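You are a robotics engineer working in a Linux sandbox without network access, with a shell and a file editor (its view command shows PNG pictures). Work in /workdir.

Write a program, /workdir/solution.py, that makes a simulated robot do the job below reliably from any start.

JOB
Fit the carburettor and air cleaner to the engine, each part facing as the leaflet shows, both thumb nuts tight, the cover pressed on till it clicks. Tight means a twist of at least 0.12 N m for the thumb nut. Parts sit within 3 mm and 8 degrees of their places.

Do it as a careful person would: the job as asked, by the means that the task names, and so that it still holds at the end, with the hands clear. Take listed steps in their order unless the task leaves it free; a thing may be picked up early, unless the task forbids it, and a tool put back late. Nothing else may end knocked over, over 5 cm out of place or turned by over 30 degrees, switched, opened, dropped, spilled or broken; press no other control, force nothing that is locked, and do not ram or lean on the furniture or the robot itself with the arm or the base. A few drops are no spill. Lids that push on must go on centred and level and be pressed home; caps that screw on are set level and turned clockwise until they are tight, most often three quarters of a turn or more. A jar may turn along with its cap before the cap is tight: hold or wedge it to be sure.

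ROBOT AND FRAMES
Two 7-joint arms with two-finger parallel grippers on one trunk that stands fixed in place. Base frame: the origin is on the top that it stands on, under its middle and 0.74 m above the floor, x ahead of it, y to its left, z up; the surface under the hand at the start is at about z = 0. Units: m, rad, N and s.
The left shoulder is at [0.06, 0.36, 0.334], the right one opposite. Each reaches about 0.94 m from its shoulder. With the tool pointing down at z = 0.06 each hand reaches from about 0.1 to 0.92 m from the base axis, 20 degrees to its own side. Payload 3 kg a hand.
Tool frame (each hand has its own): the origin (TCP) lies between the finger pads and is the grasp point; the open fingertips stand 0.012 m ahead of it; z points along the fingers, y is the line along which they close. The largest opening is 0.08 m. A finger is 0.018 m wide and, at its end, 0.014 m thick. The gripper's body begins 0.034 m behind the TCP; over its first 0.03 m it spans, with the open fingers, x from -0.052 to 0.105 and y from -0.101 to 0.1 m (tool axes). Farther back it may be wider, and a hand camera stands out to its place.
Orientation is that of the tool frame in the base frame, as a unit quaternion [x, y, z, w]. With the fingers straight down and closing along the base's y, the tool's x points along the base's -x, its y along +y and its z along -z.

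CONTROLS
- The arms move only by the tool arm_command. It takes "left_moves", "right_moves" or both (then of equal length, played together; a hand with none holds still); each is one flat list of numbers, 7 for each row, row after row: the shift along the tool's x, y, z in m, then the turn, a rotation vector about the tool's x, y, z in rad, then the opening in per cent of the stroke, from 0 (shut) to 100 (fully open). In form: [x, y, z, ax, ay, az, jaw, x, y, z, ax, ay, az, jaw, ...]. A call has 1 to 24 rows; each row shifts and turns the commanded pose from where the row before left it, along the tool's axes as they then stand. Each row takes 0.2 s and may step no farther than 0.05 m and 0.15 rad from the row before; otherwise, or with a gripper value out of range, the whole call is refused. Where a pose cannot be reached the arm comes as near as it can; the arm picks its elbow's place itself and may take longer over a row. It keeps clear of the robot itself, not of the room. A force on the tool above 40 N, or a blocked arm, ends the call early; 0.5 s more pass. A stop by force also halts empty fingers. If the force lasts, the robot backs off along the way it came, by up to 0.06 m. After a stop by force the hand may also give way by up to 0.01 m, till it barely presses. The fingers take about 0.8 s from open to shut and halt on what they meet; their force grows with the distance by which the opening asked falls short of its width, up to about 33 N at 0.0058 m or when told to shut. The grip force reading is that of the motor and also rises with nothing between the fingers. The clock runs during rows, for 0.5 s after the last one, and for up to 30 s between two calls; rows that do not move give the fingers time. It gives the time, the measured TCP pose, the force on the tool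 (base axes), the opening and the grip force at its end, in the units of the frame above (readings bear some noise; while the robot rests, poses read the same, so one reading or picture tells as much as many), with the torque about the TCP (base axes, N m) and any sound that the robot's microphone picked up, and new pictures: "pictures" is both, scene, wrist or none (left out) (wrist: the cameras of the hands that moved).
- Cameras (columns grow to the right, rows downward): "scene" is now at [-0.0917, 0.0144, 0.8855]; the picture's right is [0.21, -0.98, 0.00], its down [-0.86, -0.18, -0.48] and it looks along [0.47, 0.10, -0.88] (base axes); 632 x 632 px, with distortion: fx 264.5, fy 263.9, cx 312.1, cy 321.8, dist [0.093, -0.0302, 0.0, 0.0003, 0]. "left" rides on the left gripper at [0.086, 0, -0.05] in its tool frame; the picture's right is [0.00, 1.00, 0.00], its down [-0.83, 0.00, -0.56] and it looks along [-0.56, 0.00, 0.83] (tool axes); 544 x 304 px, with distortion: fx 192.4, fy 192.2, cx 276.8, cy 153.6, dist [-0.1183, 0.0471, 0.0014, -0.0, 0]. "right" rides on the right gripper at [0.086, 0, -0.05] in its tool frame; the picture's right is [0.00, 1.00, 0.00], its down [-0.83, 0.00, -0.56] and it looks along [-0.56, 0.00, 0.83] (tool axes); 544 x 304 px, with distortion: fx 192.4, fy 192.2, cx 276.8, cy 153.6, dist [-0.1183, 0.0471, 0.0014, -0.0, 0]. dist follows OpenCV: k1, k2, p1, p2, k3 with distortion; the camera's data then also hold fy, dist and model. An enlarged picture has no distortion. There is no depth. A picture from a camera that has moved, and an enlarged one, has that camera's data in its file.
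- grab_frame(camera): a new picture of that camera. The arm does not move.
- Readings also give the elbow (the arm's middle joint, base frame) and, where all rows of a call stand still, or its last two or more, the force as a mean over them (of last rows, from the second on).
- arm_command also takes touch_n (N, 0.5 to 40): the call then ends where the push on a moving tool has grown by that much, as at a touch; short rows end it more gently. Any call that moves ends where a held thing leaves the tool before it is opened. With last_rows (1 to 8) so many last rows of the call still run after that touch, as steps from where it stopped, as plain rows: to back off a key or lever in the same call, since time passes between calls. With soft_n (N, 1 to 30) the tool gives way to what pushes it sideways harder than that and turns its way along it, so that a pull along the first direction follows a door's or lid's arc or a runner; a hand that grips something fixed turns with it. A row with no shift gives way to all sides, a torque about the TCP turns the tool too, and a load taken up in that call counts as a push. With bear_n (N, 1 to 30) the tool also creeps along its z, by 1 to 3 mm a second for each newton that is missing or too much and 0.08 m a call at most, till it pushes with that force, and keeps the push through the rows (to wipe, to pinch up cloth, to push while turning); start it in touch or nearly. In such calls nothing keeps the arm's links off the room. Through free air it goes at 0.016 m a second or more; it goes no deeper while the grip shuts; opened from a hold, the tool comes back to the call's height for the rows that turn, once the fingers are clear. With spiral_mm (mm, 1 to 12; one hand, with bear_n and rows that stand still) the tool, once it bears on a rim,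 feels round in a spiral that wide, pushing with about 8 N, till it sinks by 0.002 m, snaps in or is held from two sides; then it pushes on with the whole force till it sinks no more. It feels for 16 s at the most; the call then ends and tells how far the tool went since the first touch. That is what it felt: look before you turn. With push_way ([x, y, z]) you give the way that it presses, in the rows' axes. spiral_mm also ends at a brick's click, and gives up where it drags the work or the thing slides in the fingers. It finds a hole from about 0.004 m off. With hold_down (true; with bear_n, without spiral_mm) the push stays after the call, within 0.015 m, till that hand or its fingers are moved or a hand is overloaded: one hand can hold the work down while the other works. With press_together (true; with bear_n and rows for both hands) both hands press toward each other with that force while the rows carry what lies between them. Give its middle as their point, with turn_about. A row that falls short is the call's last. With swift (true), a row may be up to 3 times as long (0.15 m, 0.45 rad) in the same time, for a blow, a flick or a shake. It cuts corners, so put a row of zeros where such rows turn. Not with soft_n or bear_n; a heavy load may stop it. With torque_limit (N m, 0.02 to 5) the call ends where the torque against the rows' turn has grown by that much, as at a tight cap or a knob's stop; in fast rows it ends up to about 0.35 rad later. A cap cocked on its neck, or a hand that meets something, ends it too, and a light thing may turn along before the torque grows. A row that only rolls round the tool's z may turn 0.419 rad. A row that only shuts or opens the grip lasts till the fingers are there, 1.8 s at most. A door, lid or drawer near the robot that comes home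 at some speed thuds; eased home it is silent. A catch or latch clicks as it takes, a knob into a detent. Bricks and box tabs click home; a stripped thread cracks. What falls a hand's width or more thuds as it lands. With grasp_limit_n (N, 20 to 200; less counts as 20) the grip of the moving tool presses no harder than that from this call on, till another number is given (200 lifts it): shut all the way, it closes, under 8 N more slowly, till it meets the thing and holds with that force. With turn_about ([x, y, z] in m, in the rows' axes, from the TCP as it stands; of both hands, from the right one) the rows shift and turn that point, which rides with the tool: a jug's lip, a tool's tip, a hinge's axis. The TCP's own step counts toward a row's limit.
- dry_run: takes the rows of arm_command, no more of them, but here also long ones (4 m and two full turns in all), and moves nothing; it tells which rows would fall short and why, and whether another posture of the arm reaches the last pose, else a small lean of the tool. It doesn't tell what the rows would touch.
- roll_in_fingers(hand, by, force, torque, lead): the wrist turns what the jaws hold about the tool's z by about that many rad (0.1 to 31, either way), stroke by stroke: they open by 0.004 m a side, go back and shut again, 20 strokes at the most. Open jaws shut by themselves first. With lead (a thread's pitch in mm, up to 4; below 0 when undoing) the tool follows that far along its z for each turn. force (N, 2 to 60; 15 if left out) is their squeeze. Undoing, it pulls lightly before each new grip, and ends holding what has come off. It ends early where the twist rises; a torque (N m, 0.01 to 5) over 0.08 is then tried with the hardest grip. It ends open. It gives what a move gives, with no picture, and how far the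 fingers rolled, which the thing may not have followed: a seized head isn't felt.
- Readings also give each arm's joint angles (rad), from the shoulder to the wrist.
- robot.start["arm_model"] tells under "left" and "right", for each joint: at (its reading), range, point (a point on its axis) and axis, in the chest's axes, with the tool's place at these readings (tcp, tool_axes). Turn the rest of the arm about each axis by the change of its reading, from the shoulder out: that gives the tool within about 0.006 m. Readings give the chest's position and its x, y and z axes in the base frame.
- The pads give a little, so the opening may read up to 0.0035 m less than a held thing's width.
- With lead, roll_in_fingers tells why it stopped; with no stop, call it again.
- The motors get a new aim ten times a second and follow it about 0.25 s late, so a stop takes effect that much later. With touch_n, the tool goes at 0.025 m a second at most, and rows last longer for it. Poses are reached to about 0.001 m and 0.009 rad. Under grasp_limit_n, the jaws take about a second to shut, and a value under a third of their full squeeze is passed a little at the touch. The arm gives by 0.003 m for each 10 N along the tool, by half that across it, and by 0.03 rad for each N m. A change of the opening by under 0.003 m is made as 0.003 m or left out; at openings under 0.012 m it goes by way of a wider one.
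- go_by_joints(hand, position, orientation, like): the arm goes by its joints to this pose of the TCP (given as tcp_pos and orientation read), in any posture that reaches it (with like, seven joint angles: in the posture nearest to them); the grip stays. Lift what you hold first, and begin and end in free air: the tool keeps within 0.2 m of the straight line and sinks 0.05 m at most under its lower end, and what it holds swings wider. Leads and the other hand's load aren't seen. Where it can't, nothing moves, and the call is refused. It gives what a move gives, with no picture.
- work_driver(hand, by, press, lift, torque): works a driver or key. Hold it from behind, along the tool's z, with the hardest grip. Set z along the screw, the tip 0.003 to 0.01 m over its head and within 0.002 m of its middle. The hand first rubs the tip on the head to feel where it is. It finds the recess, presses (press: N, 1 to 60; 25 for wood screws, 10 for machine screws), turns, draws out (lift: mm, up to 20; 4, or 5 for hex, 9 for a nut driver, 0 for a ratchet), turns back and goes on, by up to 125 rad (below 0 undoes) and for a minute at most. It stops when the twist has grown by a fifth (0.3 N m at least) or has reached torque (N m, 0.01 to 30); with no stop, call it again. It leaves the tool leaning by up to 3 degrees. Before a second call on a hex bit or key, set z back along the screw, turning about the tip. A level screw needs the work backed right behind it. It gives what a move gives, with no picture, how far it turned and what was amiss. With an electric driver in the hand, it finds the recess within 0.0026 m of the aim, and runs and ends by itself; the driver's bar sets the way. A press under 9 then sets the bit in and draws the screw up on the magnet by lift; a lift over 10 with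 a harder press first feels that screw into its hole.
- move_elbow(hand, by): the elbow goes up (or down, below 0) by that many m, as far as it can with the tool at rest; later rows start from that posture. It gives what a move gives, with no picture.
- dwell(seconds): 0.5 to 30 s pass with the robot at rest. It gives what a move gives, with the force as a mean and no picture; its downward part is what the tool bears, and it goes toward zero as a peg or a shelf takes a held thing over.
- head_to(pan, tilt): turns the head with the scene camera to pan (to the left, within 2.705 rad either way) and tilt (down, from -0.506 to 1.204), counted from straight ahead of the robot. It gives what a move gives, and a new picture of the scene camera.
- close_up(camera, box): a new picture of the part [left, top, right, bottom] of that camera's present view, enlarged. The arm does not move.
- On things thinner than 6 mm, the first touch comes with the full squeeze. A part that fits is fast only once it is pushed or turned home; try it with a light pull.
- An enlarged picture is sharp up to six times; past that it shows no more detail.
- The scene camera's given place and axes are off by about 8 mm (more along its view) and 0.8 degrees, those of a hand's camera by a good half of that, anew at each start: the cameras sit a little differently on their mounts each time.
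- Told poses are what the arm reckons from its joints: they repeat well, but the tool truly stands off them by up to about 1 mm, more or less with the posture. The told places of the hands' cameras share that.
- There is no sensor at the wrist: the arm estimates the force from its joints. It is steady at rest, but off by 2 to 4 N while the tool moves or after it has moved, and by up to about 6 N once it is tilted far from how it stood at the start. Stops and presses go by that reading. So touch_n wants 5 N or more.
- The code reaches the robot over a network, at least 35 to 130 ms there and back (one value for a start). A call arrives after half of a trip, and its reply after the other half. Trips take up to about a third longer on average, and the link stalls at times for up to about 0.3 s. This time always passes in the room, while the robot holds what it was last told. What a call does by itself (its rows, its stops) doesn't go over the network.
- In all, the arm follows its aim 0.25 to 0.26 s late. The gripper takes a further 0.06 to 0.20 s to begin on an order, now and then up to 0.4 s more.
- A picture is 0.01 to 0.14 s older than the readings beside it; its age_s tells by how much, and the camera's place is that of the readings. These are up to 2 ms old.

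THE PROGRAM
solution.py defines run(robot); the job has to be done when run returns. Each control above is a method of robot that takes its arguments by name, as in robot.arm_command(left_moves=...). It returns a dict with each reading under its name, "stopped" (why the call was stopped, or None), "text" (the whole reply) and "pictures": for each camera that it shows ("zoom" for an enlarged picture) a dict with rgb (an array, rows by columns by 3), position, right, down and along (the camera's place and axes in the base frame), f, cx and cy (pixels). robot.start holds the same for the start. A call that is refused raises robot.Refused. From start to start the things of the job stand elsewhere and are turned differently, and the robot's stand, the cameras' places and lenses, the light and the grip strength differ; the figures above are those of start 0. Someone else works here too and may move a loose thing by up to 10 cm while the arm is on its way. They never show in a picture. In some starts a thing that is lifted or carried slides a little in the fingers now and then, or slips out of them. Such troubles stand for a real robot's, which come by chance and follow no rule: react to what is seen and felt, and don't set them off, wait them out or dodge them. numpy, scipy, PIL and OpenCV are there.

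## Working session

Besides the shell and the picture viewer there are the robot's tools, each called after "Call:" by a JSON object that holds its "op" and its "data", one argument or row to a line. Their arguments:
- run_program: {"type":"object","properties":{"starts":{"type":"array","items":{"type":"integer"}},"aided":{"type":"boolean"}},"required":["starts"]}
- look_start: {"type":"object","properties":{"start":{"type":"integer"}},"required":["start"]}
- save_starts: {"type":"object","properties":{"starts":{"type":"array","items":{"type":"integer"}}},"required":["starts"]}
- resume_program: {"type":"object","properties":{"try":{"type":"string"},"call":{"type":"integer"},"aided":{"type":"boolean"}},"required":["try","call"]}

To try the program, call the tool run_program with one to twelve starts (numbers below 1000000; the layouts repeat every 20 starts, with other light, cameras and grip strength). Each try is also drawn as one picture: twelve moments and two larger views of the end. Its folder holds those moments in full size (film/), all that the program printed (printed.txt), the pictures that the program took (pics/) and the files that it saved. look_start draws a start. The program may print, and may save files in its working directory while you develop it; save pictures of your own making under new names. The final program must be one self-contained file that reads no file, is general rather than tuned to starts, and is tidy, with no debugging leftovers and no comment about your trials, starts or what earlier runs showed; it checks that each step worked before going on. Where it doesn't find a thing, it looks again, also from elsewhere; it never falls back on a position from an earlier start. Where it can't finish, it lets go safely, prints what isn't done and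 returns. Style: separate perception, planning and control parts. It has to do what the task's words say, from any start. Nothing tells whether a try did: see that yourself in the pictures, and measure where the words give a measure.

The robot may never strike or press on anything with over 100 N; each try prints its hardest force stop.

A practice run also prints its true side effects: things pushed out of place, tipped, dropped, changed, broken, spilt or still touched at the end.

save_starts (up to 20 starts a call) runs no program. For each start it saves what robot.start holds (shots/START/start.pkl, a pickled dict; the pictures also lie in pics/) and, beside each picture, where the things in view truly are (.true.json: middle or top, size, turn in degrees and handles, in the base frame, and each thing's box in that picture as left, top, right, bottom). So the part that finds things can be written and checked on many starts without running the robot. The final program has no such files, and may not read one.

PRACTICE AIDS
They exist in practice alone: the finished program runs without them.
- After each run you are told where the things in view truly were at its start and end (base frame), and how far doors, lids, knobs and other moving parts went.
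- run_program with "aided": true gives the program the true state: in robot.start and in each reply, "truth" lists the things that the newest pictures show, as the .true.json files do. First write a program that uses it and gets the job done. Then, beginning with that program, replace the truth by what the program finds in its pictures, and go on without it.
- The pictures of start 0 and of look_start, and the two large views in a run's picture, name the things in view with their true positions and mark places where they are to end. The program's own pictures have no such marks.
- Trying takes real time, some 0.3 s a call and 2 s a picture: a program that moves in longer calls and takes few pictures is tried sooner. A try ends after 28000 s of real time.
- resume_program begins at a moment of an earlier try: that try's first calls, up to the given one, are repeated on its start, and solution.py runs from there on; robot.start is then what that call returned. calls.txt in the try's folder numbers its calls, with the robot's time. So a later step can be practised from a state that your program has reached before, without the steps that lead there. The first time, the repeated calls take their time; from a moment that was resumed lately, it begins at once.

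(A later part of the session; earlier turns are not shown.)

Call:
{"op": "run_program", "data": {
  "starts": [70,81,82,83,88,93,95,98,100,104],
  "aided": true
}}

```text
start 70: the program ran to its end; ended at 409 s after 320 calls; force stops 0; side effects: none; picture: runs/024_start70/film.png
truly, at the start (base frame, m): intake gasket middle [0.29, 0.325, 0.02], turned -90.0 degrees; baffle plate middle [0.299, 0.515, 0.031], turned -90.0 degrees; intake gasket middle [0.37, 0.325, 0.02], turned -90.0 degrees; new carburettor middle [0.444, 0.398, 0.027], turned 71.0 degrees; filter base middle [0.457, -0.045, 0.017], turned 1.0 degrees; pleated element middle [0.457, -0.217, 0.026], turned -147.0 degrees; pre-filter sleeve middle [0.288, -0.04, 0.025], turned -90.0 degrees; thumb nut middle [0.272, 0.252, 0.019], turned -76.0 degrees; thumb nut middle [0.27, 0.16, 0.019], turned -115.0 degrees; filter cover middle [0.195, -0.211, 0.034], turned 136.0 degrees; intake leaflet middle [0.645, 0.227, 0.133], turned -90.0 degrees; short engine middle [0.375, 0.155, 0.09], turned -90.0 degrees; towel middle [0.338, 0.704, 0.022], its own corners [[0.307, 0.786, 0.003], [0.23, 0.709, 0.008], [0.449, 0.648, 0.003], [0.395, 0.774, 0.021]], 25% lying open; intake kit board middle [0.375, 0.15, 0.01], turned -90.0 degrees
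truly, at the end (base frame, m): baffle plate middle [0.374, 0.15, 0.127], turned -90.0 degrees; intake gasket middle [0.375, 0.15, 0.118], turned 90.0 degrees; new carburettor middle [0.369, 0.153, 0.136], turned -90.0 degrees; filter base middle [0.375, 0.15, 0.16], turned 90.0 degrees; thumb nut middle [0.272, 0.252, 0.019], turned -76.0 degrees; thumb nut middle [0.27, 0.16, 0.019], turned -115.0 degrees; filter cover middle [0.375, 0.15, 0.185], turned 96.0 degrees; short engine middle [0.375, 0.155, 0.09], turned -90.0 degrees; intake kit board middle [0.375, 0.15, 0.01], turned -90.0 degrees; intake leaflet middle [0.645, 0.227, 0.133], turned -90.0 degrees
carburettor: stopped in row 1 (left hand): the held thing left the tool
carburettor: stopped in row 7 (left hand): the held thing left the tool
The carburettor and the air cleaner are fitted.

start 81: the program ran to its end; ended at 367 s after 294 calls; force stops 0; side effects: none; picture: runs/024_start81/film.png
truly, at the start (base frame, m): intake gasket middle [0.29, 0.225, 0.02], turned -90.0 degrees; baffle plate middle [0.299, 0.415, 0.031], turned -90.0 degrees; intake gasket middle [0.37, 0.225, 0.02], turned -90.0 degrees; new carburettor middle [0.455, 0.32, 0.027], turned -156.0 degrees; filter base middle [0.437, -0.145, 0.017], turned -90.0 degrees; pleated element middle [0.516, -0.302, 0.026], turned -96.0 degrees; pre-filter sleeve middle [0.288, -0.14, 0.025], turned -90.0 degrees; thumb nut middle [0.382, 0.365, 0.019], turned 5.0 degrees; thumb nut middle [0.185, 0.073, 0.009], turned 144.0 degrees; filter cover middle [0.271, -0.307, 0.038], turned -143.0 degrees; intake leaflet middle [0.645, 0.05, 0.133], turned -90.0 degrees; short engine middle [0.375, 0.055, 0.09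], turned -90.0 degrees; intake kit board middle [0.375, 0.05, 0.01], turned -90.0 degrees
truly, at the end (base frame, m): intake gasket middle [0.375, 0.05, 0.118], turned -90.0 degrees; baffle plate middle [0.374, 0.05, 0.127], turned -90.0 degrees; intake gasket middle [0.375, 0.05, 0.099], turned -90.0 degrees; new carburettor middle [0.369, 0.052, 0.136], turned -90.0 degrees; filter base middle [0.375, 0.05, 0.16], turned -91.0 degrees; pleated element middle [0.375, 0.05, 0.173], turned -49.0 degrees; pre-filter sleeve middle [0.375, 0.05, 0.172], turned -135.0 degrees; thumb nut middle [0.382, 0.365, 0.019], turned 5.0 degrees; thumb nut middle [0.185, 0.073, 0.009], turned 144.0 degrees; filter cover middle [0.375, 0.05, 0.185], turned -53.0 degrees; short engine middle [0.375, 0.055, 0.09], turned -90.0 degrees; intake kit board middle [0.375, 0.05, 0.01], turned -90.0 degrees; intake leaflet middle [0.645, 0.05, 0.133], turned -90.0 degrees; towel middle [0.338, 0.604, 0.022], its own corners [[0.307, 0.686, 0.003], [0.23, 0.609, 0.008], [0.449, 0.548, 0.003], [0.395, 0.674, 0.021]], 25% lying open
insulator block: the insulator block had to be laid out afresh
The carburettor and the air cleaner are fitted.

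start 82: the program ran to its end; ended at 346 s after 288 calls; force stops 1, the hardest at 41 N; side effects: none; picture: runs/024_start82/film.png
truly, at the start (base frame, m): intake gasket middle [0.29, 0.225, 0.02], turned -90.0 degrees; insulator block middle [0.217, 0.388, 0.015], turned 115.0 degrees; baffle plate middle [0.299, 0.415, 0.031], turned -90.0 degrees; intake gasket middle [0.37, 0.225, 0.02], turned -90.0 degrees; new carburettor middle [0.428, 0.365, 0.027], turned 95.0 degrees; filter base middle [0.437, -0.145, 0.017], turned -90.0 degrees; pleated element middle [0.462, -0.328, 0.026], turned 109.0 degrees; pre-filter sleeve middle [0.233, -0.131, 0.025], turned 93.0 degrees; thumb nut middle [0.286, 0.106, 0.019], turned -172.0 degrees; thumb nut middle [0.229, -0.039, 0.019], turned -91.0 degrees; filter cover middle [0.254, -0.317, 0.037], turned 65.0 degrees; intake leaflet middle [0.648, 0.048, 0.133], turned -92.0 degrees; short engine middle [0.375, 0.055, 0.09], turned -90.0 degrees; intake kit board middle [0.375, 0.05, 0.01], turned -90.0 degrees
truly, at the end (base frame, m): new carburettor middle [0.369, 0.052, 0.136], turned -90.0 degrees; filter base middle [0.375, 0.051, 0.16], turned -90.0 degrees; thumb nut middle [0.286, 0.106, 0.019], turned -172.0 degrees; thumb nut middle [0.229, -0.039, 0.019], turned -91.0 degrees; filter cover middle [0.375, 0.051, 0.185], turned 147.0 degrees; short engine middle [0.375, 0.055, 0.09], turned -90.0 degrees; intake kit board middle [0.375, 0.05, 0.01], turned -90.0 degrees; intake leaflet middle [0.648, 0.048, 0.133], turned -92.0 degrees; towel middle [0.338, 0.604, 0.022], its own corners [[0.307, 0.686, 0.003], [0.23, 0.609, 0.008], [0.449, 0.548, 0.003], [0.395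, 0.674, 0.021]], 25% lying open
insulator block: the insulator block had to be laid out afresh
The carburettor and the air cleaner are fitted.

start 83: the program ran to its end; ended at 336 s after 286 calls; force stops 1, the hardest at 44 N; side effects: none; picture: runs/024_start83/film.png
truly, at the start (base frame, m): intake gasket middle [0.29, 0.225, 0.02], turned -90.0 degrees; insulator block middle [0.195, 0.28, 0.013], turned -2.0 degrees; baffle plate middle [0.299, 0.415, 0.031], turned -90.0 degrees; intake gasket middle [0.37, 0.225, 0.02], turned -90.0 degrees; new carburettor middle [0.421, 0.385, 0.027], turned 103.0 degrees; filter base middle [0.437, -0.145, 0.017], turned -90.0 degrees; pleated element middle [0.466, -0.354, 0.026], turned 103.0 degrees; pre-filter sleeve middle [0.288, -0.14, 0.025], turned -90.0 degrees; thumb nut middle [0.262, 0.11, 0.019], turned -90.0 degrees; thumb nut middle [0.201, -0.115, 0.009], turned -100.0 degrees; filter cover middle [0.295, -0.314, 0.038], turned -165.0 degrees; intake leaflet middle [0.646, 0.049, 0.133], turned -89.0 degrees; short engine middle [0.375, 0.055, 0.09], turned -90.0 degrees; intake kit board middle [0.375, 0.05, 0.01], turned -90.0 degrees
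truly, at the end (base frame, m): intake gasket middle [0.375, 0.05, 0.118], turned -90.0 degrees; new carburettor middle [0.369, 0.052, 0.136], turned -90.0 degrees; filter base middle [0.375, 0.05, 0.16], turned -91.0 degrees; pleated element middle [0.375, 0.05, 0.173], turned 144.0 degrees; pre-filter sleeve middle [0.375, 0.05, 0.172], turned -137.0 degrees; thumb nut middle [0.262, 0.11, 0.019], turned -90.0 degrees; thumb nut middle [0.201, -0.115, 0.009], turned -100.0 degrees; filter cover middle [0.375, 0.05, 0.185], turned -74.0 degrees; short engine middle [0.375, 0.055, 0.09], turned -90.0 degrees; intake kit board middle [0.375, 0.05, 0.01], turned -90.0 degrees; intake leaflet middle [0.646, 0.049, 0.133], turned -89.0 degrees; towel middle [0.338, 0.604, 0.022], its own corners [[0.307, 0.686, 0.003], [0.23, 0.609, 0.008], [0.449, 0.548, 0.003], [0.395, 0.674, 0.021]], 25% lying open
insulator block: the insulator block had to be laid out afresh
The carburettor and the air cleaner are fitted.

start 88: the program ran to its end; ended at 749 s after 554 calls; force stops 0; side effects: none; picture: runs/024_start88/film.png
truly, at the start (base frame, m): intake gasket middle [0.29, 0.225, 0.02], turned -90.0 degrees; insulator block middle [0.212, 0.394, 0.015], turned 47.0 degrees; baffle plate middle [0.299, 0.415, 0.031], turned -90.0 degrees; intake gasket middle [0.37, 0.225, 0.02], turned -90.0 degrees; new carburettor middle [0.475, 0.379, 0.027], turned 83.0 degrees; filter base middle [0.437, -0.145, 0.017], turned -90.0 degrees; pleated element middle [0.509, -0.349, 0.024], turned 54.0 degrees; pre-filter sleeve middle [0.288, -0.14, 0.025], turned -90.0 degrees; thumb nut middle [0.41, 0.362, 0.019], turned -158.0 degrees; thumb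 nut middle [0.208, 0.064, 0.009], turned 29.0 degrees; filter cover middle [0.257, -0.322, 0.037], turned 150.0 degrees; intake leaflet middle [0.641, 0.075, 0.133], turned -91.0 degrees; short engine middle [0.375, 0.055, 0.09], turned -90.0 degrees; intake kit board middle [0.375, 0.05, 0.01], turned -90.0 degrees; towel middle [0.338, 0.604, 0.022], its own corners [[0.307, 0.686, 0.003], [0.23, 0.609, 0.008], [0.449, 0.548, 0.003], [0.395, 0.674, 0.021]], 25% lying open
truly, at the end (base frame, m): intake gasket middle [0.29, 0.225, 0.02], turned -90.0 degrees; insulator block middle [0.212, 0.394, 0.015], turned 47.0 degrees; baffle plate middle [0.299, 0.415, 0.031], turned -90.0 degrees; intake gasket middle [0.375, 0.053, 0.156], turned -88.0 degrees; new carburettor middle [0.475, 0.379, 0.027], turned 83.0 degrees; filter base middle [0.437, -0.145, 0.017], turned -90.0 degrees; pleated element middle [0.509, -0.349, 0.024], turned 54.0 degrees; pre-filter sleeve middle [0.288, -0.14, 0.025], turned -90.0 degrees; thumb nut middle [0.41, 0.362, 0.019], turned -157.0 degrees; thumb nut middle [0.208, 0.064, 0.009], turned 29.0 degrees; filter cover middle [0.256, -0.322, 0.037], turned 150.0 degrees; short engine middle [0.375, 0.055, 0.09], turned -90.0 degrees; intake kit board middle [0.375, 0.05, 0.01], turned -90.0 degrees; intake leaflet middle [0.641, 0.075, 0.133], turned -91.0 degrees; towel middle [0.338, 0.604, 0.022], its own corners [[0.307, 0.686, 0.003], [0.23, 0.609, 0.008], [0.449, 0.548, 0.003], [0.395, 0.674, 0.021]], 25% lying open
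gasket: it is not on the engine
gasket: it is no longer where it was
gasket: it is no longer where it was
gasket: it is no longer where it was
gasket: it is no longer where it was
gasket: it is no longer where it was
gasket: it is no longer where it was
gasket: there is no way to take hold of it
gasket: it is no longer where it was
gasket: there is no way to take hold of it
gasket: it lies otherwise than it seemed
gasket: stopped in row 1 (right hand): the held thing left the tool
Stopped: too many setbacks with the gasket. Not fitted: gasket, insulator block, baffle plate, gasket, carburettor, filter base, filter element, pre-filter sleeve, filter cover.

start 93: the program ran to its end; ended at 350 s after 286 calls; force stops 1, the hardest at 44 N; side effects: none; picture: runs/024_start93/film.png
truly, at the start (base frame, m): intake gasket middle [0.29, 0.225, 0.02], turned -90.0 degrees; insulator block middle [0.209, 0.316, 0.014], turned -43.0 degrees; baffle plate middle [0.299, 0.415, 0.031], turned -90.0 degrees; intake gasket middle [0.37, 0.225, 0.02], turned -90.0 degrees; new carburettor middle [0.427, 0.361, 0.027], turned -44.0 degrees; filter base middle [0.437, -0.145, 0.017], turned -90.0 degrees; pleated element middle [0.469, -0.331, 0.026], turned -60.0 degrees; pre-filter sleeve middle [0.278, -0.132, 0.025], turned 16.0 degrees; thumb nut middle [0.247, 0.145, 0.019], turned -126.0 degrees; thumb nut middle [0.236, 0.041, 0.019], turned -146.0 degrees; filter cover middle [0.268, -0.366, 0.035], turned 31.0 degrees; intake leaflet middle [0.647, 0.017, 0.133], turned -90.0 degrees; short engine middle [0.375, 0.055, 0.09], turned -90.0 degrees; intake kit board middle [0.375, 0.05, 0.01], turned -90.0 degrees
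truly, at the end (base frame, m): intake gasket middle [0.375, 0.049, 0.099], turned -90.0 degrees; baffle plate middle [0.374, 0.05, 0.127], turned -90.0 degrees; intake gasket middle [0.375, 0.05, 0.118], turned -91.0 degrees; new carburettor middle [0.368, 0.052, 0.136], turned -91.0 degrees; filter base middle [0.375, 0.05, 0.16], turned -91.0 degrees; pleated element middle [0.375, 0.05, 0.173], turned -17.0 degrees; pre-filter sleeve middle [0.375, 0.05, 0.172], turned -27.0 degrees; thumb nut middle [0.247, 0.145, 0.019], turned -127.0 degrees; thumb nut middle [0.236, 0.041, 0.019], turned -146.0 degrees; filter cover middle [0.375, 0.05, 0.185], turned 123.0 degrees; short engine middle [0.375, 0.055, 0.09], turned -90.0 degrees; intake kit board middle [0.375, 0.05, 0.01], turned -90.0 degrees; intake leaflet middle [0.647, 0.017, 0.133], turned -90.0 degrees; towel middle [0.338, 0.604, 0.022], its own corners [[0.307, 0.686, 0.003], [0.23, 0.609, 0.008], [0.449, 0.548, 0.003], [0.395, 0.674, 0.021]], 25% lying open
insulator block: the insulator block had to be laid out afresh
The carburettor and the air cleaner are fitted.

start 95: the program ran to its end; ended at 353 s after 289 calls; force stops 1, the hardest at 45 N; side effects: none; picture: runs/024_start95/film.png
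truly, at the start (base frame, m): intake gasket middle [0.29, 0.225, 0.02], turned -90.0 degrees; insulator block middle [0.259, 0.327, 0.018], turned 37.0 degrees; baffle plate middle [0.299, 0.415, 0.031], turned -90.0 degrees; intake gasket middle [0.37, 0.225, 0.02], turned -90.0 degrees; new carburettor middle [0.488, 0.348, 0.027], turned -156.0 degrees; filter base middle [0.437, -0.145, 0.017], turned -90.0 degrees; pleated element middle [0.463, -0.307, 0.026], turned -172.0 degrees; pre-filter sleeve middle [0.288, -0.14, 0.025], turned -90.0 degrees; thumb nut middle [0.366, 0.37, 0.019], turned 46.0 degrees; thumb nut middle [0.247, 0.028, 0.019], turned -79.0 degrees; filter cover middle [0.238, -0.366, 0.034], turned 91.0 degrees; intake leaflet middle [0.64, 0.034, 0.133], turned -91.0 degrees; short engine middle [0.375, 0.055, 0.09], turned -90.0 degrees; towel middle [0.338, 0.604, 0.022], its own corners [[0.307, 0.686, 0.003], [0.23, 0.609, 0.008], [0.449, 0.548, 0.003], [0.395, 0.674, 0.021]], 25% lying open; intake kit board middle [0.375, 0.05, 0.01], turned -90.0 degrees
truly, at the end (base frame, m): baffle plate middle [0.374, 0.05, 0.127], turned -90.0 degrees; intake gasket middle [0.375, 0.05, 0.099], turned -90.0 degrees; new carburettor middle [0.369, 0.053, 0.136], turned -90.0 degrees; filter base middle [0.375, 0.05, 0.16], turned -89.0 degrees; thumb nut middle [0.366, 0.37, 0.019], turned 46.0 degrees; thumb nut middle [0.247, 0.028, 0.019], turned -79.0 degrees; filter cover middle [0.375, 0.05, 0.185], turned -133.0 degrees; short engine middle [0.375, 0.055, 0.09], turned -90.0 degrees; intake kit board middle [0.375, 0.05, 0.01], turned -90.0 degrees; intake leaflet middle [0.64, 0.034, 0.133], turned -91.0 degrees; towel middle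 [0.338, 0.604, 0.022], its own corners [[0.307, 0.686, 0.003], [0.23, 0.609, 0.008], [0.449, 0.548, 0.003], [0.395, 0.674, 0.021]], 25% lying open
filter base: it is no longer where it was
filter cover: the arm fell short
The carburettor and the air cleaner are fitted.

start 98: the program ran to its end; ended at 353 s after 285 calls; force stops 1, the hardest at 41 N; side effects: none; picture: runs/024_start98/film.png
truly, at the start (base frame, m): intake gasket middle [0.29, 0.225, 0.02], turned -90.0 degrees; insulator block middle [0.216, 0.177, 0.015], turned -107.0 degrees; baffle plate middle [0.299, 0.415, 0.031], turned -90.0 degrees; intake gasket middle [0.37, 0.225, 0.02], turned -90.0 degrees; new carburettor middle [0.46, 0.28, 0.027], turned -33.0 degrees; filter base middle [0.437, -0.145, 0.017], turned -90.0 degrees; pleated element middle [0.532, -0.318, 0.025], turned -80.0 degrees; pre-filter sleeve middle [0.288, -0.14, 0.025], turned -90.0 degrees; thumb nut middle [0.28, 0.132, 0.019], turned -107.0 degrees; thumb nut middle [0.274, 0.044, 0.019], turned 93.0 degrees; filter cover middle [0.242, -0.34, 0.035], turned -19.0 degrees; intake leaflet middle [0.647, 0.031, 0.133], turned -90.0 degrees
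truly, at the end (base frame, m): intake gasket middle [0.376, 0.05, 0.099], turned -90.0 degrees; new carburettor middle [0.369, 0.053, 0.136], turned -90.0 degrees; filter base middle [0.375, 0.049, 0.16], turned -90.0 degrees; thumb nut middle [0.28, 0.132, 0.019], turned -108.0 degrees; thumb nut middle [0.274, 0.044, 0.019], turned 93.0 degrees; filter cover middle [0.375, 0.049, 0.185], turned -152.0 degrees; short engine middle [0.375, 0.055, 0.09], turned -90.0 degrees; intake kit board middle [0.375, 0.05, 0.01], turned -90.0 degrees; intake leaflet middle [0.647, 0.031, 0.133], turned -90.0 degrees
filter cover: the arm fell short
The carburettor and the air cleaner are fitted.

start 100: the program ran to its end; ended at 342 s after 254 calls; force stops 0; side effects: none; picture: runs/024_start100/film.png
truly, at the start (base frame, m): intake gasket middle [0.29, 0.325, 0.02], turned -90.0 degrees; baffle plate middle [0.299, 0.515, 0.031], turned -90.0 degrees; intake gasket middle [0.37, 0.325, 0.02], turned -90.0 degrees; new carburettor middle [0.456, 0.409, 0.027], turned 158.0 degrees; filter base middle [0.437, -0.045, 0.017], turned -90.0 degrees; pleated element middle [0.458, -0.244, 0.026], turned -144.0 degrees; pre-filter sleeve middle [0.288, -0.04, 0.025], turned -90.0 degrees; thumb nut middle [0.206, 0.206, 0.008], turned -90.0 degrees; filter cover middle [0.224, -0.217, 0.035], turned 141.0 degrees; intake leaflet middle [0.643, 0.186, 0.133], turned -89.0 degrees; short engine middle [0.375, 0.155, 0.09], turned -90.0 degrees; towel middle [0.338, 0.704, 0.022], its own corners [[0.307, 0.786, 0.003], [0.23, 0.709, 0.008], [0.449, 0.648, 0.003], [0.395, 0.774, 0.021]], 25% lying open; intake kit board middle [0.375, 0.15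, 0.01], turned -90.0 degrees
truly, at the end (base frame, m): intake gasket middle [0.413, 0.139, 0.128], turned -80.0 degrees; insulator block middle [0.401, 0.135, 0.107], turned 103.0 degrees; baffle plate middle [0.401, 0.135, 0.127], turned -76.0 degrees; intake gasket middle [0.401, 0.136, 0.099], turned -77.0 degrees; new carburettor middle [0.463, 0.409, 0.027], turned 159.0 degrees; filter base middle [0.437, -0.045, 0.017], turned -90.0 degrees; pleated element middle [0.458, -0.244, 0.026], turned -144.0 degrees; pre-filter sleeve middle [0.288, -0.04, 0.025], turned -90.0 degrees; thumb nut middle [0.206, 0.206, 0.008], turned -90.0 degrees; filter cover middle [0.224, -0.217, 0.035], turned 141.0 degrees; short engine middle [0.4, 0.141, 0.09], turned -77.0 degrees; intake kit board middle [0.375, 0.15, 0.01], turned -90.0 degrees; intake leaflet middle [0.643, 0.186, 0.133], turned -89.0 degrees; towel middle [0.338, 0.704, 0.022], its own corners [[0.307, 0.786, 0.003], [0.23, 0.709, 0.008], [0.449, 0.648, 0.003], [0.395, 0.774, 0.021]], 25% lying open
insulator block: the insulator block had to be laid out afresh
gasket: stopped (right hand): the held thing left the tool
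gasket: it lies otherwise than it seemed
gasket: stopped (right hand): the held thing left the tool
gasket: there is no way to take hold of it
gasket: the fingers did not close on it
gasket: it lies otherwise than it seemed
gasket: it lies otherwise than it seemed
gasket: the arm fell short
gasket: the arm fell short
gasket: the arm fell short
gasket: the arm fell short
gasket: the arm fell short
While clearing the hand: the arm fell short.
While clearing the hand: the arm fell short.
Stopped: too many setbacks with the gasket. Not fitted: gasket, carburettor, filter base, filter element, pre-filter sleeve, filter cover.

start 104: the program ran to its end; ended at 406 s after 329 calls; force stops 1, the hardest at 43 N; side effects: none; picture: runs/024_start104/film.png
truly, at the start (base frame, m): intake gasket middle [0.29, 0.125, 0.02], turned -90.0 degrees; insulator block middle [0.22, 0.259, 0.016], turned -110.0 degrees; baffle plate middle [0.299, 0.315, 0.031], turned -90.0 degrees; intake gasket middle [0.37, 0.125, 0.02], turned -90.0 degrees; new carburettor middle [0.441, 0.238, 0.027], turned 149.0 degrees; filter base middle [0.437, -0.245, 0.017], turned -90.0 degrees; pleated element middle [0.471, -0.375, 0.026], turned 74.0 degrees; pre-filter sleeve middle [0.288, -0.24, 0.025], turned -90.0 degrees; thumb nut middle [0.33, 0.256, 0.019], turned 81.0 degrees; thumb nut middle [0.174, -0.205, 0.009], turned -173.0 degrees; filter cover middle [0.259, -0.398, 0.038], turned -136.0 degrees; intake leaflet middle [0.643, -0.029, 0.133], turned -91.0 degrees; short engine middle [0.375, -0.045, 0.09], turned -90.0 degrees
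truly, at the end (base frame, m): intake gasket middle [0.375, -0.05, 0.118], turned -90.0 degrees; new carburettor middle [0.369, -0.048, 0.136], turned -90.0 degrees; filter base middle [0.376, -0.05, 0.16], turned -90.0 degrees; pleated element middle [0.376, -0.05, 0.173], turned 117.0 degrees; thumb nut middle [0.33, 0.256, 0.019], turned 81.0 degrees; thumb nut middle [0.174, -0.205, 0.009], turned -173.0 degrees; filter cover middle [0.376, -0.05, 0.185], turned -84.0 degrees; short engine middle [0.375, -0.045, 0.09], turned -90.0 degrees; intake kit board middle [0.375, -0.05, 0.01], turned -90.0 degrees; intake leaflet middle [0.643, -0.029, 0.133], turned -91.0 degrees; towel middle [0.338, 0.504, 0.022], its own corners [[0.307, 0.586, 0.003], [0.23, 0.509, 0.008], [0.449, 0.448, 0.003], [0.395, 0.574, 0.021]], 25% lying open
insulator block: the insulator block had to be laid out afresh
baffle plate: stopped in row 5 (left hand): the held thing left the tool
baffle plate: it lies otherwise than it seemed
baffle plate: it is no longer where it was
The carburettor and the air cleaner are fitted.
```

```bash
cd /workdir && wc -l src/*.py && cat src/a_geometry.py src/b_catalogue.py
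```

```text
  164 src/a_geometry.py
  286 src/b_catalogue.py
  374 src/c_perception.py
  383 src/d_planning.py
  143 src/e_control.py
  486 src/f_job.py
 1836 total
"""Fit a carburettor and an air cleaner to a small engine.

The sections are: geometry, the catalogue of the kit, perception, planning,
control, and the job that ties them together. Poses are 4 x 4 matrices in
metres; the catalogue's dimensions are written in millimetres.
"""
from dataclasses import dataclass, field, replace
from functools import lru_cache, partial
from itertools import product
from typing import Callable

import cv2
import numpy as np
from numpy.lib.stride_tricks import sliding_window_view
from scipy.optimize import least_squares
from scipy.spatial.transform import Rotation

MM = 1e-3
DEG = np.pi / 180


# =============================================================================
# Geometry
# =============================================================================

def frame(position=(0, 0, 0), rotation=None):
    pose = np.eye(4)
    pose[:3, 3] = position
    if rotation is not None:
        pose[:3, :3] = rotation
    return pose


def shift(x=0.0, y=0.0, z=0.0):
    return frame((x, y, z))


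def turn(x=0.0, y=0.0, z=0.0):
    """The turn by the rotation vector (x, y, z)."""
    return frame(rotation=cv2.Rodrigues(np.array([x, y, z], float))[0])


def inverse(pose):
    return np.linalg.inv(pose)


def apply(pose, points):
    """Points (..., n, 3) carried by one pose or by a stack of poses."""
    return points @ np.swapaxes(pose[..., :3, :3], -1, -2) + pose[..., None, :3, 3]


def nudged(pose, step):
    """The pose shifted by step[:3] and turned about its own origin by step[3:]."""
    return frame(pose[:3, 3] + step[:3], turn(*step[3:])[:3, :3] @ pose[:3, :3])


def step_between(start, end):
    """The step that nudges one pose into another."""
    twist = Rotation.from_matrix(end[:3, :3] @ start[:3, :3].T).as_rotvec()
    return np.r_[end[:3, 3] - start[:3, 3], twist]


def between(start, end, share):
    return nudged(start, share * step_between(start, end))


def is_near(first, second, distance, angle):
    step = step_between(first, second)
    return np.linalg.norm(step[:3]) < distance and np.linalg.norm(step[3:]) < angle


def tilt(pose):
    return np.arccos(np.clip(pose[..., 2, 2], -1, 1))


def heading(pose):
    return np.arctan2(pose[1, 0], pose[0, 0])


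def levelled(pose, height):
    return shift(pose[0, 3], pose[1, 3], height) @ turn(z=heading(pose))


def pointing_down(yaw=0.0, pitch=0.0):
    """A tool with its fingers down and its camera toward -x, then pitched and yawed."""
    return turn(z=yaw) @ turn(y=np.pi + pitch)


def prism(low, high, radius, half=(0, 0), at=(0, 0), taper=0.0, wall=1e3):
    """An upright solid: a rectangle grown by a radius, which may taper along x or be hollow."""
    return [*(np.array([low, high, radius, *half, *at, wall]) * MM), taper]


def block(xs, ys, zs, radius=1.0):
    half = (np.ptp(xs) / 2 - radius, np.ptp(ys) / 2 - radius)
    return prism(*zs, radius, half, (np.mean(xs), np.mean(ys)))


def clearance(solids, points):
    """Signed distance of each point from the nearest of the solids."""
    nearest = np.full(points.shape[:-1], np.inf)
    for low, high, radius, half_x, half_y, at_x, at_y, wall, taper in solids:
        x, y = np.abs(points[..., 0] - at_x), np.abs(points[..., 1] - at_y)
        core = np.clip(x - y * taper / np.sqrt(1 - taper ** 2), 0, half_x)
        across = np.hypot(x - core, np.maximum(y - half_y, 0)) - radius + taper * core
        across = np.maximum(across, -across - wall)
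        along = np.maximum(low - points[..., 2], points[..., 2] - high)
        outside = np.hypot(np.maximum(across, 0), np.maximum(along, 0))
        nearest = np.minimum(nearest, outside + np.minimum(np.maximum(across, along), 0))
    return nearest


def runs_into(solids, starts, ways, margin, rounds):
    """Whether rays come within the margin of the solids, found by stepping as far as there is room."""
    met, run = np.zeros(len(starts), bool), np.full(len(starts), 1 * MM)
    for _ in range(rounds):
        room = clearance(solids, starts + ways * run[:, None]) - margin
        met |= room < 0
        run += np.maximum(room, 1 * MM)
    return met


def box_surface(xs, ys, zs, spacing):
    """Points all over the faces of a box."""
    ticks = [np.linspace(*ends, int(np.ceil(np.ptp(ends) / spacing)) + 1) for ends in (xs, ys, zs)]
    grid = np.stack(np.meshgrid(*ticks, indexing='ij'), -1)
    on_face = np.ones(grid.shape[:3], bool)
    on_face[1:-1, 1:-1, 1:-1] = False
    return grid[on_face] * MM


def curve(corners, spacing=2.0, closed=True):
    """Evenly spaced points along a polygon, as rows of position, tangent and sheet thickness."""
    corners = np.array(corners, float)
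    if closed:
        corners = np.vstack([corners, corners[:1]])
    run = np.r_[0, np.cumsum(np.linalg.norm(np.diff(corners, axis=0), axis=1))]
    count = max(int(run[-1] / spacing) // 2 * 2, 16 if closed else 4)
    marks = (np.arange(count) + 0.5) * run[-1] / count
    behind, here, ahead = (np.column_stack([np.interp(marks + lead, run, c) for c in corners.T])
                           for lead in (-0.2, 0, 0.2))
    tangent = ahead - behind
    return np.c_[here * MM, tangent / np.linalg.norm(tangent, axis=1, keepdims=True), np.zeros(count)]


def outline(z, discs, spacing=2.0):
    """The curve round a set of discs (x, y, radius) at one height."""
    angle = np.linspace(0, 2 * np.pi, 120, endpoint=False)
    normal = np.c_[np.cos(angle), np.sin(angle)]
    discs = np.array(discs, float)
    outermost = discs[np.argmax(normal @ discs[:, :2].T + discs[:, 2], axis=1)]
    return curve(np.c_[outermost[:, :2] + outermost[:, 2:] * normal, np.full(120, z)], spacing)


def circle(z, radius, x=0.0, spacing=2.0):
    return outline(z, [(x, 0, radius)], spacing)


def sheet(rim, holes, thickness):
    """The edges of a thin sheet's top, or with a thickness below 0 of its underside, each
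    running with the material on its left."""
    edges = np.vstack([rim, np.vstack(holes) * [1, 1, 1, -1, -1, -1, 1]])
    edges[:, 6] = thickness * MM
    return edges


# =============================================================================
# Catalogue: the kit, the leaflet's steps, the bench and the hand
# =============================================================================

STUD_X = 22.0               # the studs stand this far either side of the bore
STUD_HEIGHT = 71.5          # above the flange
FLANGE_Z = 0.098            # height of the engine's flange, m
BOARD_Z = 0.010             # height of the kit board's top, m
STUDS = (STUD_X, -STUD_X)
ON_SIDE, UPSIDE_DOWN = turn(x=np.pi / 2), turn(x=np.pi)


@dataclass(frozen=True)
class Grip:
    """Where the pads meet a part, in the part's frame."""
    point: tuple            # midway between the pads, mm
    angle: float            # of the closing line from the part's y axis, degrees
    width: float            # mm
    bite: float = 5.0       # how far the fingertips go past the point, mm
    margin: float = 8.0     # gap on each side while the fingers come down, mm
    rise: float = 3.0       # how much higher it may be taken where things are in the way, mm
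    bottoms: bool = False   # whether the fingertips go on down till they touch
    roll: float = 0.0       # of the closing line out of the part's level, degrees
    swing: float = 180.0    # the largest pitch of the hand at which it holds, degrees
    spare: bool = False     # whether it will only do for laying the part out afresh
    cost: float = 0.0

    @property
    def opening(self):
        return min((self.width + 2 * self.margin) * MM, STROKE)

    @property
    def release(self):
        return (self.width + 2 * min(self.margin, 4)) * MM


@dataclass(eq=False)
class Shape:
    """A part in its own frame: origin under its middle, z up, x along the studs."""
    name: str
    colours: list           # colours of the palette, each with points whose image shows it
    height: float
    edges: list             # crisp curves
    solids: list
    shafts: list = field(default_factory=list)      # upright cylinders: x, radius, low, high
    fold: int = 0           # symmetry about z; 0 for a round part
    grips: list = field(default_factory=list)
    pitches: tuple = (0, 12, -12, 22, 32)           # of the hand about the closing line, degrees
    rests: tuple = ()       # the other ways up in which it can lie
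    layings: tuple = (0, 28)                        # leans at which it may be laid down, the best first
    two_sided: bool = False
    proof: float = 0.6      # the share of its edges that a sighting has to bear out
    squeeze: float = 20.0   # limit of the grip force, N

    def __post_init__(self):
        self.edges = np.vstack(self.edges)
        self.height *= MM
        self.middle = np.array([0, 0, self.height / 2])
        self.radius = np.hypot(*self.edges[:, :2].T).max()
        self.turned_over = shift(z=self.height) @ UPSIDE_DOWN
        self.hull = np.vstack([self.edges[::3, :3], self.edges[::3, :3] * [1, 1, 0]])


def twins(shape, count=8, flipped=False):
    """The motions that leave the shape as it is; flipped includes turning it over."""
    count = shape.fold or count
    turns = [turn(z=2 * np.pi * k / count) for k in range(count)]
    if flipped and shape.two_sided:
        turns += [shape.turned_over @ twin for twin in turns]
    return turns


def nearest_twin(shape, pose, wanted):
    """Of the poses that look the same, the one that is turned most like the wanted one."""
    return max((pose @ twin for twin in twins(shape, 180, flipped=True)),
               key=lambda twin: np.sum(twin[:3, :3] * wanted[:3, :3]))


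def lozenge(z, inset=0.0):
    return outline(z, [(0, 0, 19 - inset), (STUD_X, 0, 9 - inset), (-STUD_X, 0, 9 - inset)])


def lozenge_solid(low, high):
    return prism(low, high, 19, (STUD_X, 0), taper=10 / STUD_X)


def plate(z, xs, ys, radius):
    return outline(z, [(x - np.sign(x) * radius, y - np.sign(y) * radius, radius)
                       for x in xs for y in ys])


def holes(z, bore, stud):
    return [circle(z, bore), circle(z, stud, STUD_X), circle(z, stud, -STUD_X)]


def edge_grips(point, angle, width, cost=0.0):
    """The grips of a sheet by its edges: with room under it, and off a bare top."""
    return [Grip(point, angle, width, cost=cost),
            Grip(point, angle, width, bite=-0.75, bottoms=True, swing=23, cost=cost + 2)]


def ring_of_points(z, radius, x=0.0, y=0.0):
    return circle(z, radius, spacing=1e3)[:, :3] + np.array([x, y, 0]) * MM


# The engine's frame lies on its flange: x toward the spark plug, y away from the crankshaft.
ENGINE = Shape(
    'engine', [('steel', ring_of_points(0, 14))], 0, fold=2,
    edges=[lozenge(0, 0.15), circle(-0.6, 8.8), *(circle(STUD_HEIGHT, 1.7, x) for x in STUDS)],
    shafts=[(x, 3, 3, STUD_HEIGHT - 1.5) for x in STUDS],
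    solids=[lozenge_solid(-10, 0), *(prism(0, STUD_HEIGHT - 1.3, 3, at=(x, 0)) for x in STUDS)])
ENGINE_BODY = [
    *(prism(0, STUD_HEIGHT, 3, at=(x, 0)) for x in STUDS), lozenge_solid(-10, 0),
    block((-40, 60), (-35, 35), (-88, -10)),        # cylinder
    block((-108, -35), (-42, 42), (-88, -6)),       # crankcase
    block((-80, -60), (-65, 0), (-55, -31)),        # crankshaft
    block((60, 103), (-10, 10), (-55, -30)),        # spark plug
    block((-95, 90), (-65, 65), (-88, -78))]        # stand
BARE_STAND = np.vstack([ring_of_points(-78, 3, 76, y) for y in (-28, 28)])
BENCH = [
    block((-900, 900), (-400, 500), (-200, -98)),   # table
    block((-410, 410), (-150, 150), (-200, -88))]   # kit board
RAILS = [block((x + side - 2.3, x + side + 2.3), (y - half, y + half), (-88, -79))     # for the flat parts
         for x, y, half in ((-175, -85, 22), (-175, -5, 22), (-365, -75, 26)) for side in (-14.3, 14.3)]
PEGS = [prism(-88, -80, 2.5, at=(x, -113)) for x in (-60, 60)]                          # for the nuts
BOARD_TOP = np.array([(x, y, -88) for x in range(-390, 391, 20) for y in range(-130, 131, 20)]) * MM
LECTERN = [block((-295, 265), (-3, 200), (-50, 330))]       # it carries the leaflet
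LECTERN_PLACE = shift(0, 0.163, -FLANGE_Z) @ turn(x=-36 * DEG)

GASKET = Shape(
    'gasket', [('mint', ring_of_points(1.5, 14))], 1.5, fold=2, two_sided=True,
    edges=[sheet(lozenge(1.5, 0.05), holes(1.5, 9, 3.55), 0.9)],
    solids=[lozenge_solid(0, 1.5)],
    grips=[grip for angle, width, cost in ((0, 38, 0), (27, 38, 3), (-27, 38, 3), (90, 62, 3.5))
           for grip in edge_grips((0, 0, 0.75), angle, width, cost)],
    pitches=(0, 12, 22))

INSULATOR = Shape(
    'insulator block', [('brown', ring_of_points(8, 14))], 16, fold=2, two_sided=True, squeeze=200,
    edges=[lozenge(15.7), lozenge(0.3), *holes(16, 9.6, 4.1), *holes(0, 9.6, 4.1)],
    solids=[lozenge_solid(0, 16)],
    grips=[Grip((0, 0, 10), angle, width, rise=7.5, cost=cost) for angle, width, cost in (
        (0, 38, 0), (27, 38, 0.1), (-27, 38, 0.1), (90, 62, 0.3), (77, 61, 1), (-77, 61, 1))])

BAFFLE = Shape(
    'baffle plate', [('steel', ring_of_points(1.5, 15))], 1.5, fold=1,
    edges=[*(sheet(plate(z, (-33.9, 33.9), (-29.6, 26.8), 5), holes(z, 9, 3.5), thickness)
             for z, thickness in ((1.5, 0.8), (0, -0.8))),
           curve([(-28.8, 27, 2), (-28.8, 27, 24.3), (28.8, 27, 24.3), (28.8, 27, 2)], closed=False)],
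    solids=[block((-34, 34), (-29.5, 27), (0, 1.5), 5), block((-28.5, 28.5), (26.5, 29), (0, 23.5))],
    grips=[*edge_grips((0, 0, 0.75), 90, 68), Grip((0, 27.8, 18), 0, 1.5, margin=7, cost=1.2),
           Grip((0, 14, 0.75), 90, 68, spare=True)],
    pitches=(0, 12, -12, 22, -22, 32, -32), rests=(turn(x=158.5 * DEG),), layings=(0, 30, 70))

CARBURETTOR = Shape(
    'carburettor', [('steel', ring_of_points(34, 13)), ('red', ring_of_points(21, 2, y=-28)),
                    ('yellow', np.linspace((-14, 19, 28.5), (14, 19, 28.5), 9) * MM)],
    34, fold=1, squeeze=200,
    edges=[plate(34, (-28.9, 28.9), (-15.9, 15.9), 5.4), *holes(34, 9.6, 4.2)],
    solids=[block((-29, 29), (-16, 16), (0, 34), 5.4), block((-19, 19), (-21, 19.5), (4, 30)),
            prism(9, 25, 8, at=(0, -26)), block((-38, 34), (-10, 10), (4, 22))],
    grips=[Grip((0, 0, 29), 90, 58), *(Grip((0, 0, 29), angle, 62, spare=True, cost=1) for angle in (68, 112)),
           Grip((0, 0, 32.5), 0, 32, bite=1.5, rise=0, swing=0, spare=True, cost=2)],
    pitches=(0, 12, -12, 22, 32, 42))

BASE = Shape(
    'filter base', [('black', ring_of_points(4, 45))], 14, fold=2, proof=0.55, squeeze=200,
    edges=[sheet(circle(3.3, 61, spacing=5), holes(3.3, 8.9, 3.45), 2.2),
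           circle(7, 33, spacing=4), circle(7, 34.8, spacing=4),
           circle(12.7, 54.5, spacing=5), circle(12.7, 56.4, spacing=5)],
    solids=[prism(0, 3.5, 60.8), prism(0, 7.2, 35, wall=2), prism(0, 12.9, 56.8, wall=2.4)],
    grips=[*(Grip((0, 0, 7), angle, 70, bite=1.8, margin=2.8, rise=0, bottoms=True, swing=0, cost=2)
             for angle in (90, 45, 0, -45)),
           *(Grip((-55.6 * np.sin(angle * DEG), 55.6 * np.cos(angle * DEG), 10), angle, 3, bite=4, margin=3.2, rise=1.5)
             for angle in (90, 45, 0, -45))],
    pitches=(0, 12))

# The nut is knurled from its top down, and plain at its foot.
NUT = Shape(
    'thumb nut', [('yellow', np.vstack([ring_of_points(z, 6) for z in (8.5, 17)]))], 17,
    rests=(ON_SIDE,), layings=(0, 28, 90, 120, 180), proof=0.8, squeeze=200,
    edges=[circle(16.7, 7.9, spacing=1.3), circle(17, 4.1), circle(0.3, 7.9, spacing=1.3), circle(0, 4.1)],
    shafts=[(0, 8, 1, 16)], solids=[prism(0, 17, 7.9)],
    grips=[Grip((0, 0, 12), 0, 16, margin=6), Grip((0, 0, 5), 0, 16, margin=6, cost=1),
           *(Grip((0, 0, 8.5), angle, width, margin=6, roll=90, swing=23, spare=True, cost=cost)
             for angle, width, cost in ((0, 17, 1), (25, 20, 3), (-25, 20, 3), (65, 20, 3), (-65, 20, 3)))])
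NUT_BANDS = ((1.5, 2.5, 3.5), (12.5, 13.5, 14.5))       # heights in the plain band and in the knurling

ELEMENT = Shape(
    'filter element', [('orange', ring_of_points(32, 41))], 32, two_sided=True,
    edges=[circle(z, radius, spacing=4) for z in (0, 32) for radius in (36, 46)],
    solids=[prism(0, 32, 46, wall=10)],
    grips=[Grip((0, 41, 26), 0, 10, margin=6)])

SLEEVE = Shape(
    'pre-filter sleeve', [('yellow', ring_of_points(28, 50))], 30, two_sided=True,
    edges=[circle(z, radius, spacing=4) for z in (0.5, 29.5) for radius in (47, 53.5)],
    solids=[prism(0, 30, 53.5, wall=6.5)],
    grips=[Grip((0, 50.2, 26), 0, 6.5, bite=4, margin=6)])

COVER = Shape(
    'filter cover', [('purple', ring_of_points(38, 35))], 56, squeeze=200,
    edges=[circle(0, 61, spacing=4), circle(36.3, 60.3, spacing=4), circle(56.5, 15.9)],
    shafts=[(0, 61, 2, 34), (0, 17.5, 43, 55)],
    solids=[prism(0, 36.5, 61), prism(0, 41, 40), prism(0, 54.5, 17.5)],
    grips=[Grip((0, 0, 50), 0, 35)], pitches=(0, 12, 22, 32))


@dataclass(frozen=True)
class Step:
    """A step of the leaflet. Levels are those of a part's underside above the flange."""
    shape: Shape
    level: float            # when it is seated
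    guided: float           # from here down it can no longer miss its place
    x: float = 0.0

    @property
    def seat(self):
        return shift(self.x * MM, 0, self.level * MM)


LEAFLET = [
    Step(GASKET, 0, 62),
    Step(INSULATOR, 1.5, 58),
    Step(BAFFLE, 17.5, 62),
    Step(GASKET, 19, 62),
    Step(CARBURETTOR, 20.5, 55),
    Step(BASE, 54.5, 63),
    Step(NUT, 58.5, 67.5, x=STUD_X),
    Step(NUT, 58.5, 67.5, x=-STUD_X),
    Step(ELEMENT, 58.5, 60.5),
    Step(SLEEVE, 58.5, 80),
    Step(COVER, 58.5, 68),
]


@lru_cache(maxsize=None)
def assembly(steps):
    """The engine's flange and studs with the parts of these steps on them, as one shape."""
    edges, solids, shafts, colours = [ENGINE.edges], list(ENGINE.solids), list(ENGINE.shafts), ENGINE.colours
    for step in steps:
        x, _, z = offset = step.seat[:3, 3]
        if step.shape is BASE:      # it hides all that is under it
            edges = [part[part[:, 2] > z] for part in edges]
        edges.append(step.shape.edges + np.r_[offset, np.zeros(4)])
        solids += [np.add(solid, [z, z, 0, 0, 0, x, 0, 0, 0]) for solid in step.shape.solids]
        shafts += [np.add(shaft, [step.x, 0, step.level, step.level]) for shaft in step.shape.shafts]
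        colours = [(colour, points + offset) for colour, points in step.shape.colours]
    return Shape('engine', colours, 0, edges, solids, shafts, fold=1 if len(steps) > 2 else 2)


# The shades of everything on the bench, as red, green and blue.
PALETTE = {
    'wood': [(157, 133, 95)], 'mat': [(79, 98, 78)], 'blue': [(51, 62, 80)], 'mint': [(80, 130, 86)],
    'brown': [(85, 45, 30)], 'steel': [(170, 165, 152)], 'black': [(42, 38, 35)], 'purple': [(100, 61, 79)],
    'yellow': [(203, 174, 42), (170, 128, 38), (100, 68, 16)], 'orange': [(195, 75, 40)], 'red': [(195, 50, 41)],
}

# The hand, in its tool frame.
CAMERA_MOUNT = frame((0.0862, 0, -0.0505), (turn(y=-34.16 * DEG) @ turn(z=np.pi / 2))[:3, :3])
FINGERTIP = 0.012
STROKE = 0.08
HOUSING = ((-19, 19), (-102, 102), (-59, -34))      # the part of the gripper that the camera sees
HAND_BOXES = [                                      # x, y, z and the spacing of points on them
    ((-17, 17), (-48, 48), (-59, -34), 4),          # between the fingers
    ((-19, 19), (48, 102), (-59, -34), 13), ((-19, 19), (-102, -48), (-59, -34), 13),
    ((-22, 22), (-102, 102), (-110, -59), 11),
    ((-52, -30), (-35, 35), (-85, -43), 12),        # connector
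    ((22, 75), (-15, 15), (-83, -60), 15),          # camera bracket
    ((75, 108), (-15, 15), (-83, -47), 12),         # camera
    ((-50, 50), (-50, 90), (-230, -110), 25)]       # wrist


def finger_boxes(opening):
    inner = opening / MM / 2
    steps = ((14, (-6, 12)), (20, (-16, -6)), (26, (-34, -16)))
    return [((-9, 9), (side * inner, side * (inner + thick)), zs)
            for side in (1, -1) for thick, zs in steps]


@lru_cache(maxsize=None)
def hand_points(opening):
    return np.vstack([*(box_surface(*box, 4.5) for box in finger_boxes(opening)),
                      *(box_surface(*box) for box in HAND_BOXES)])
```

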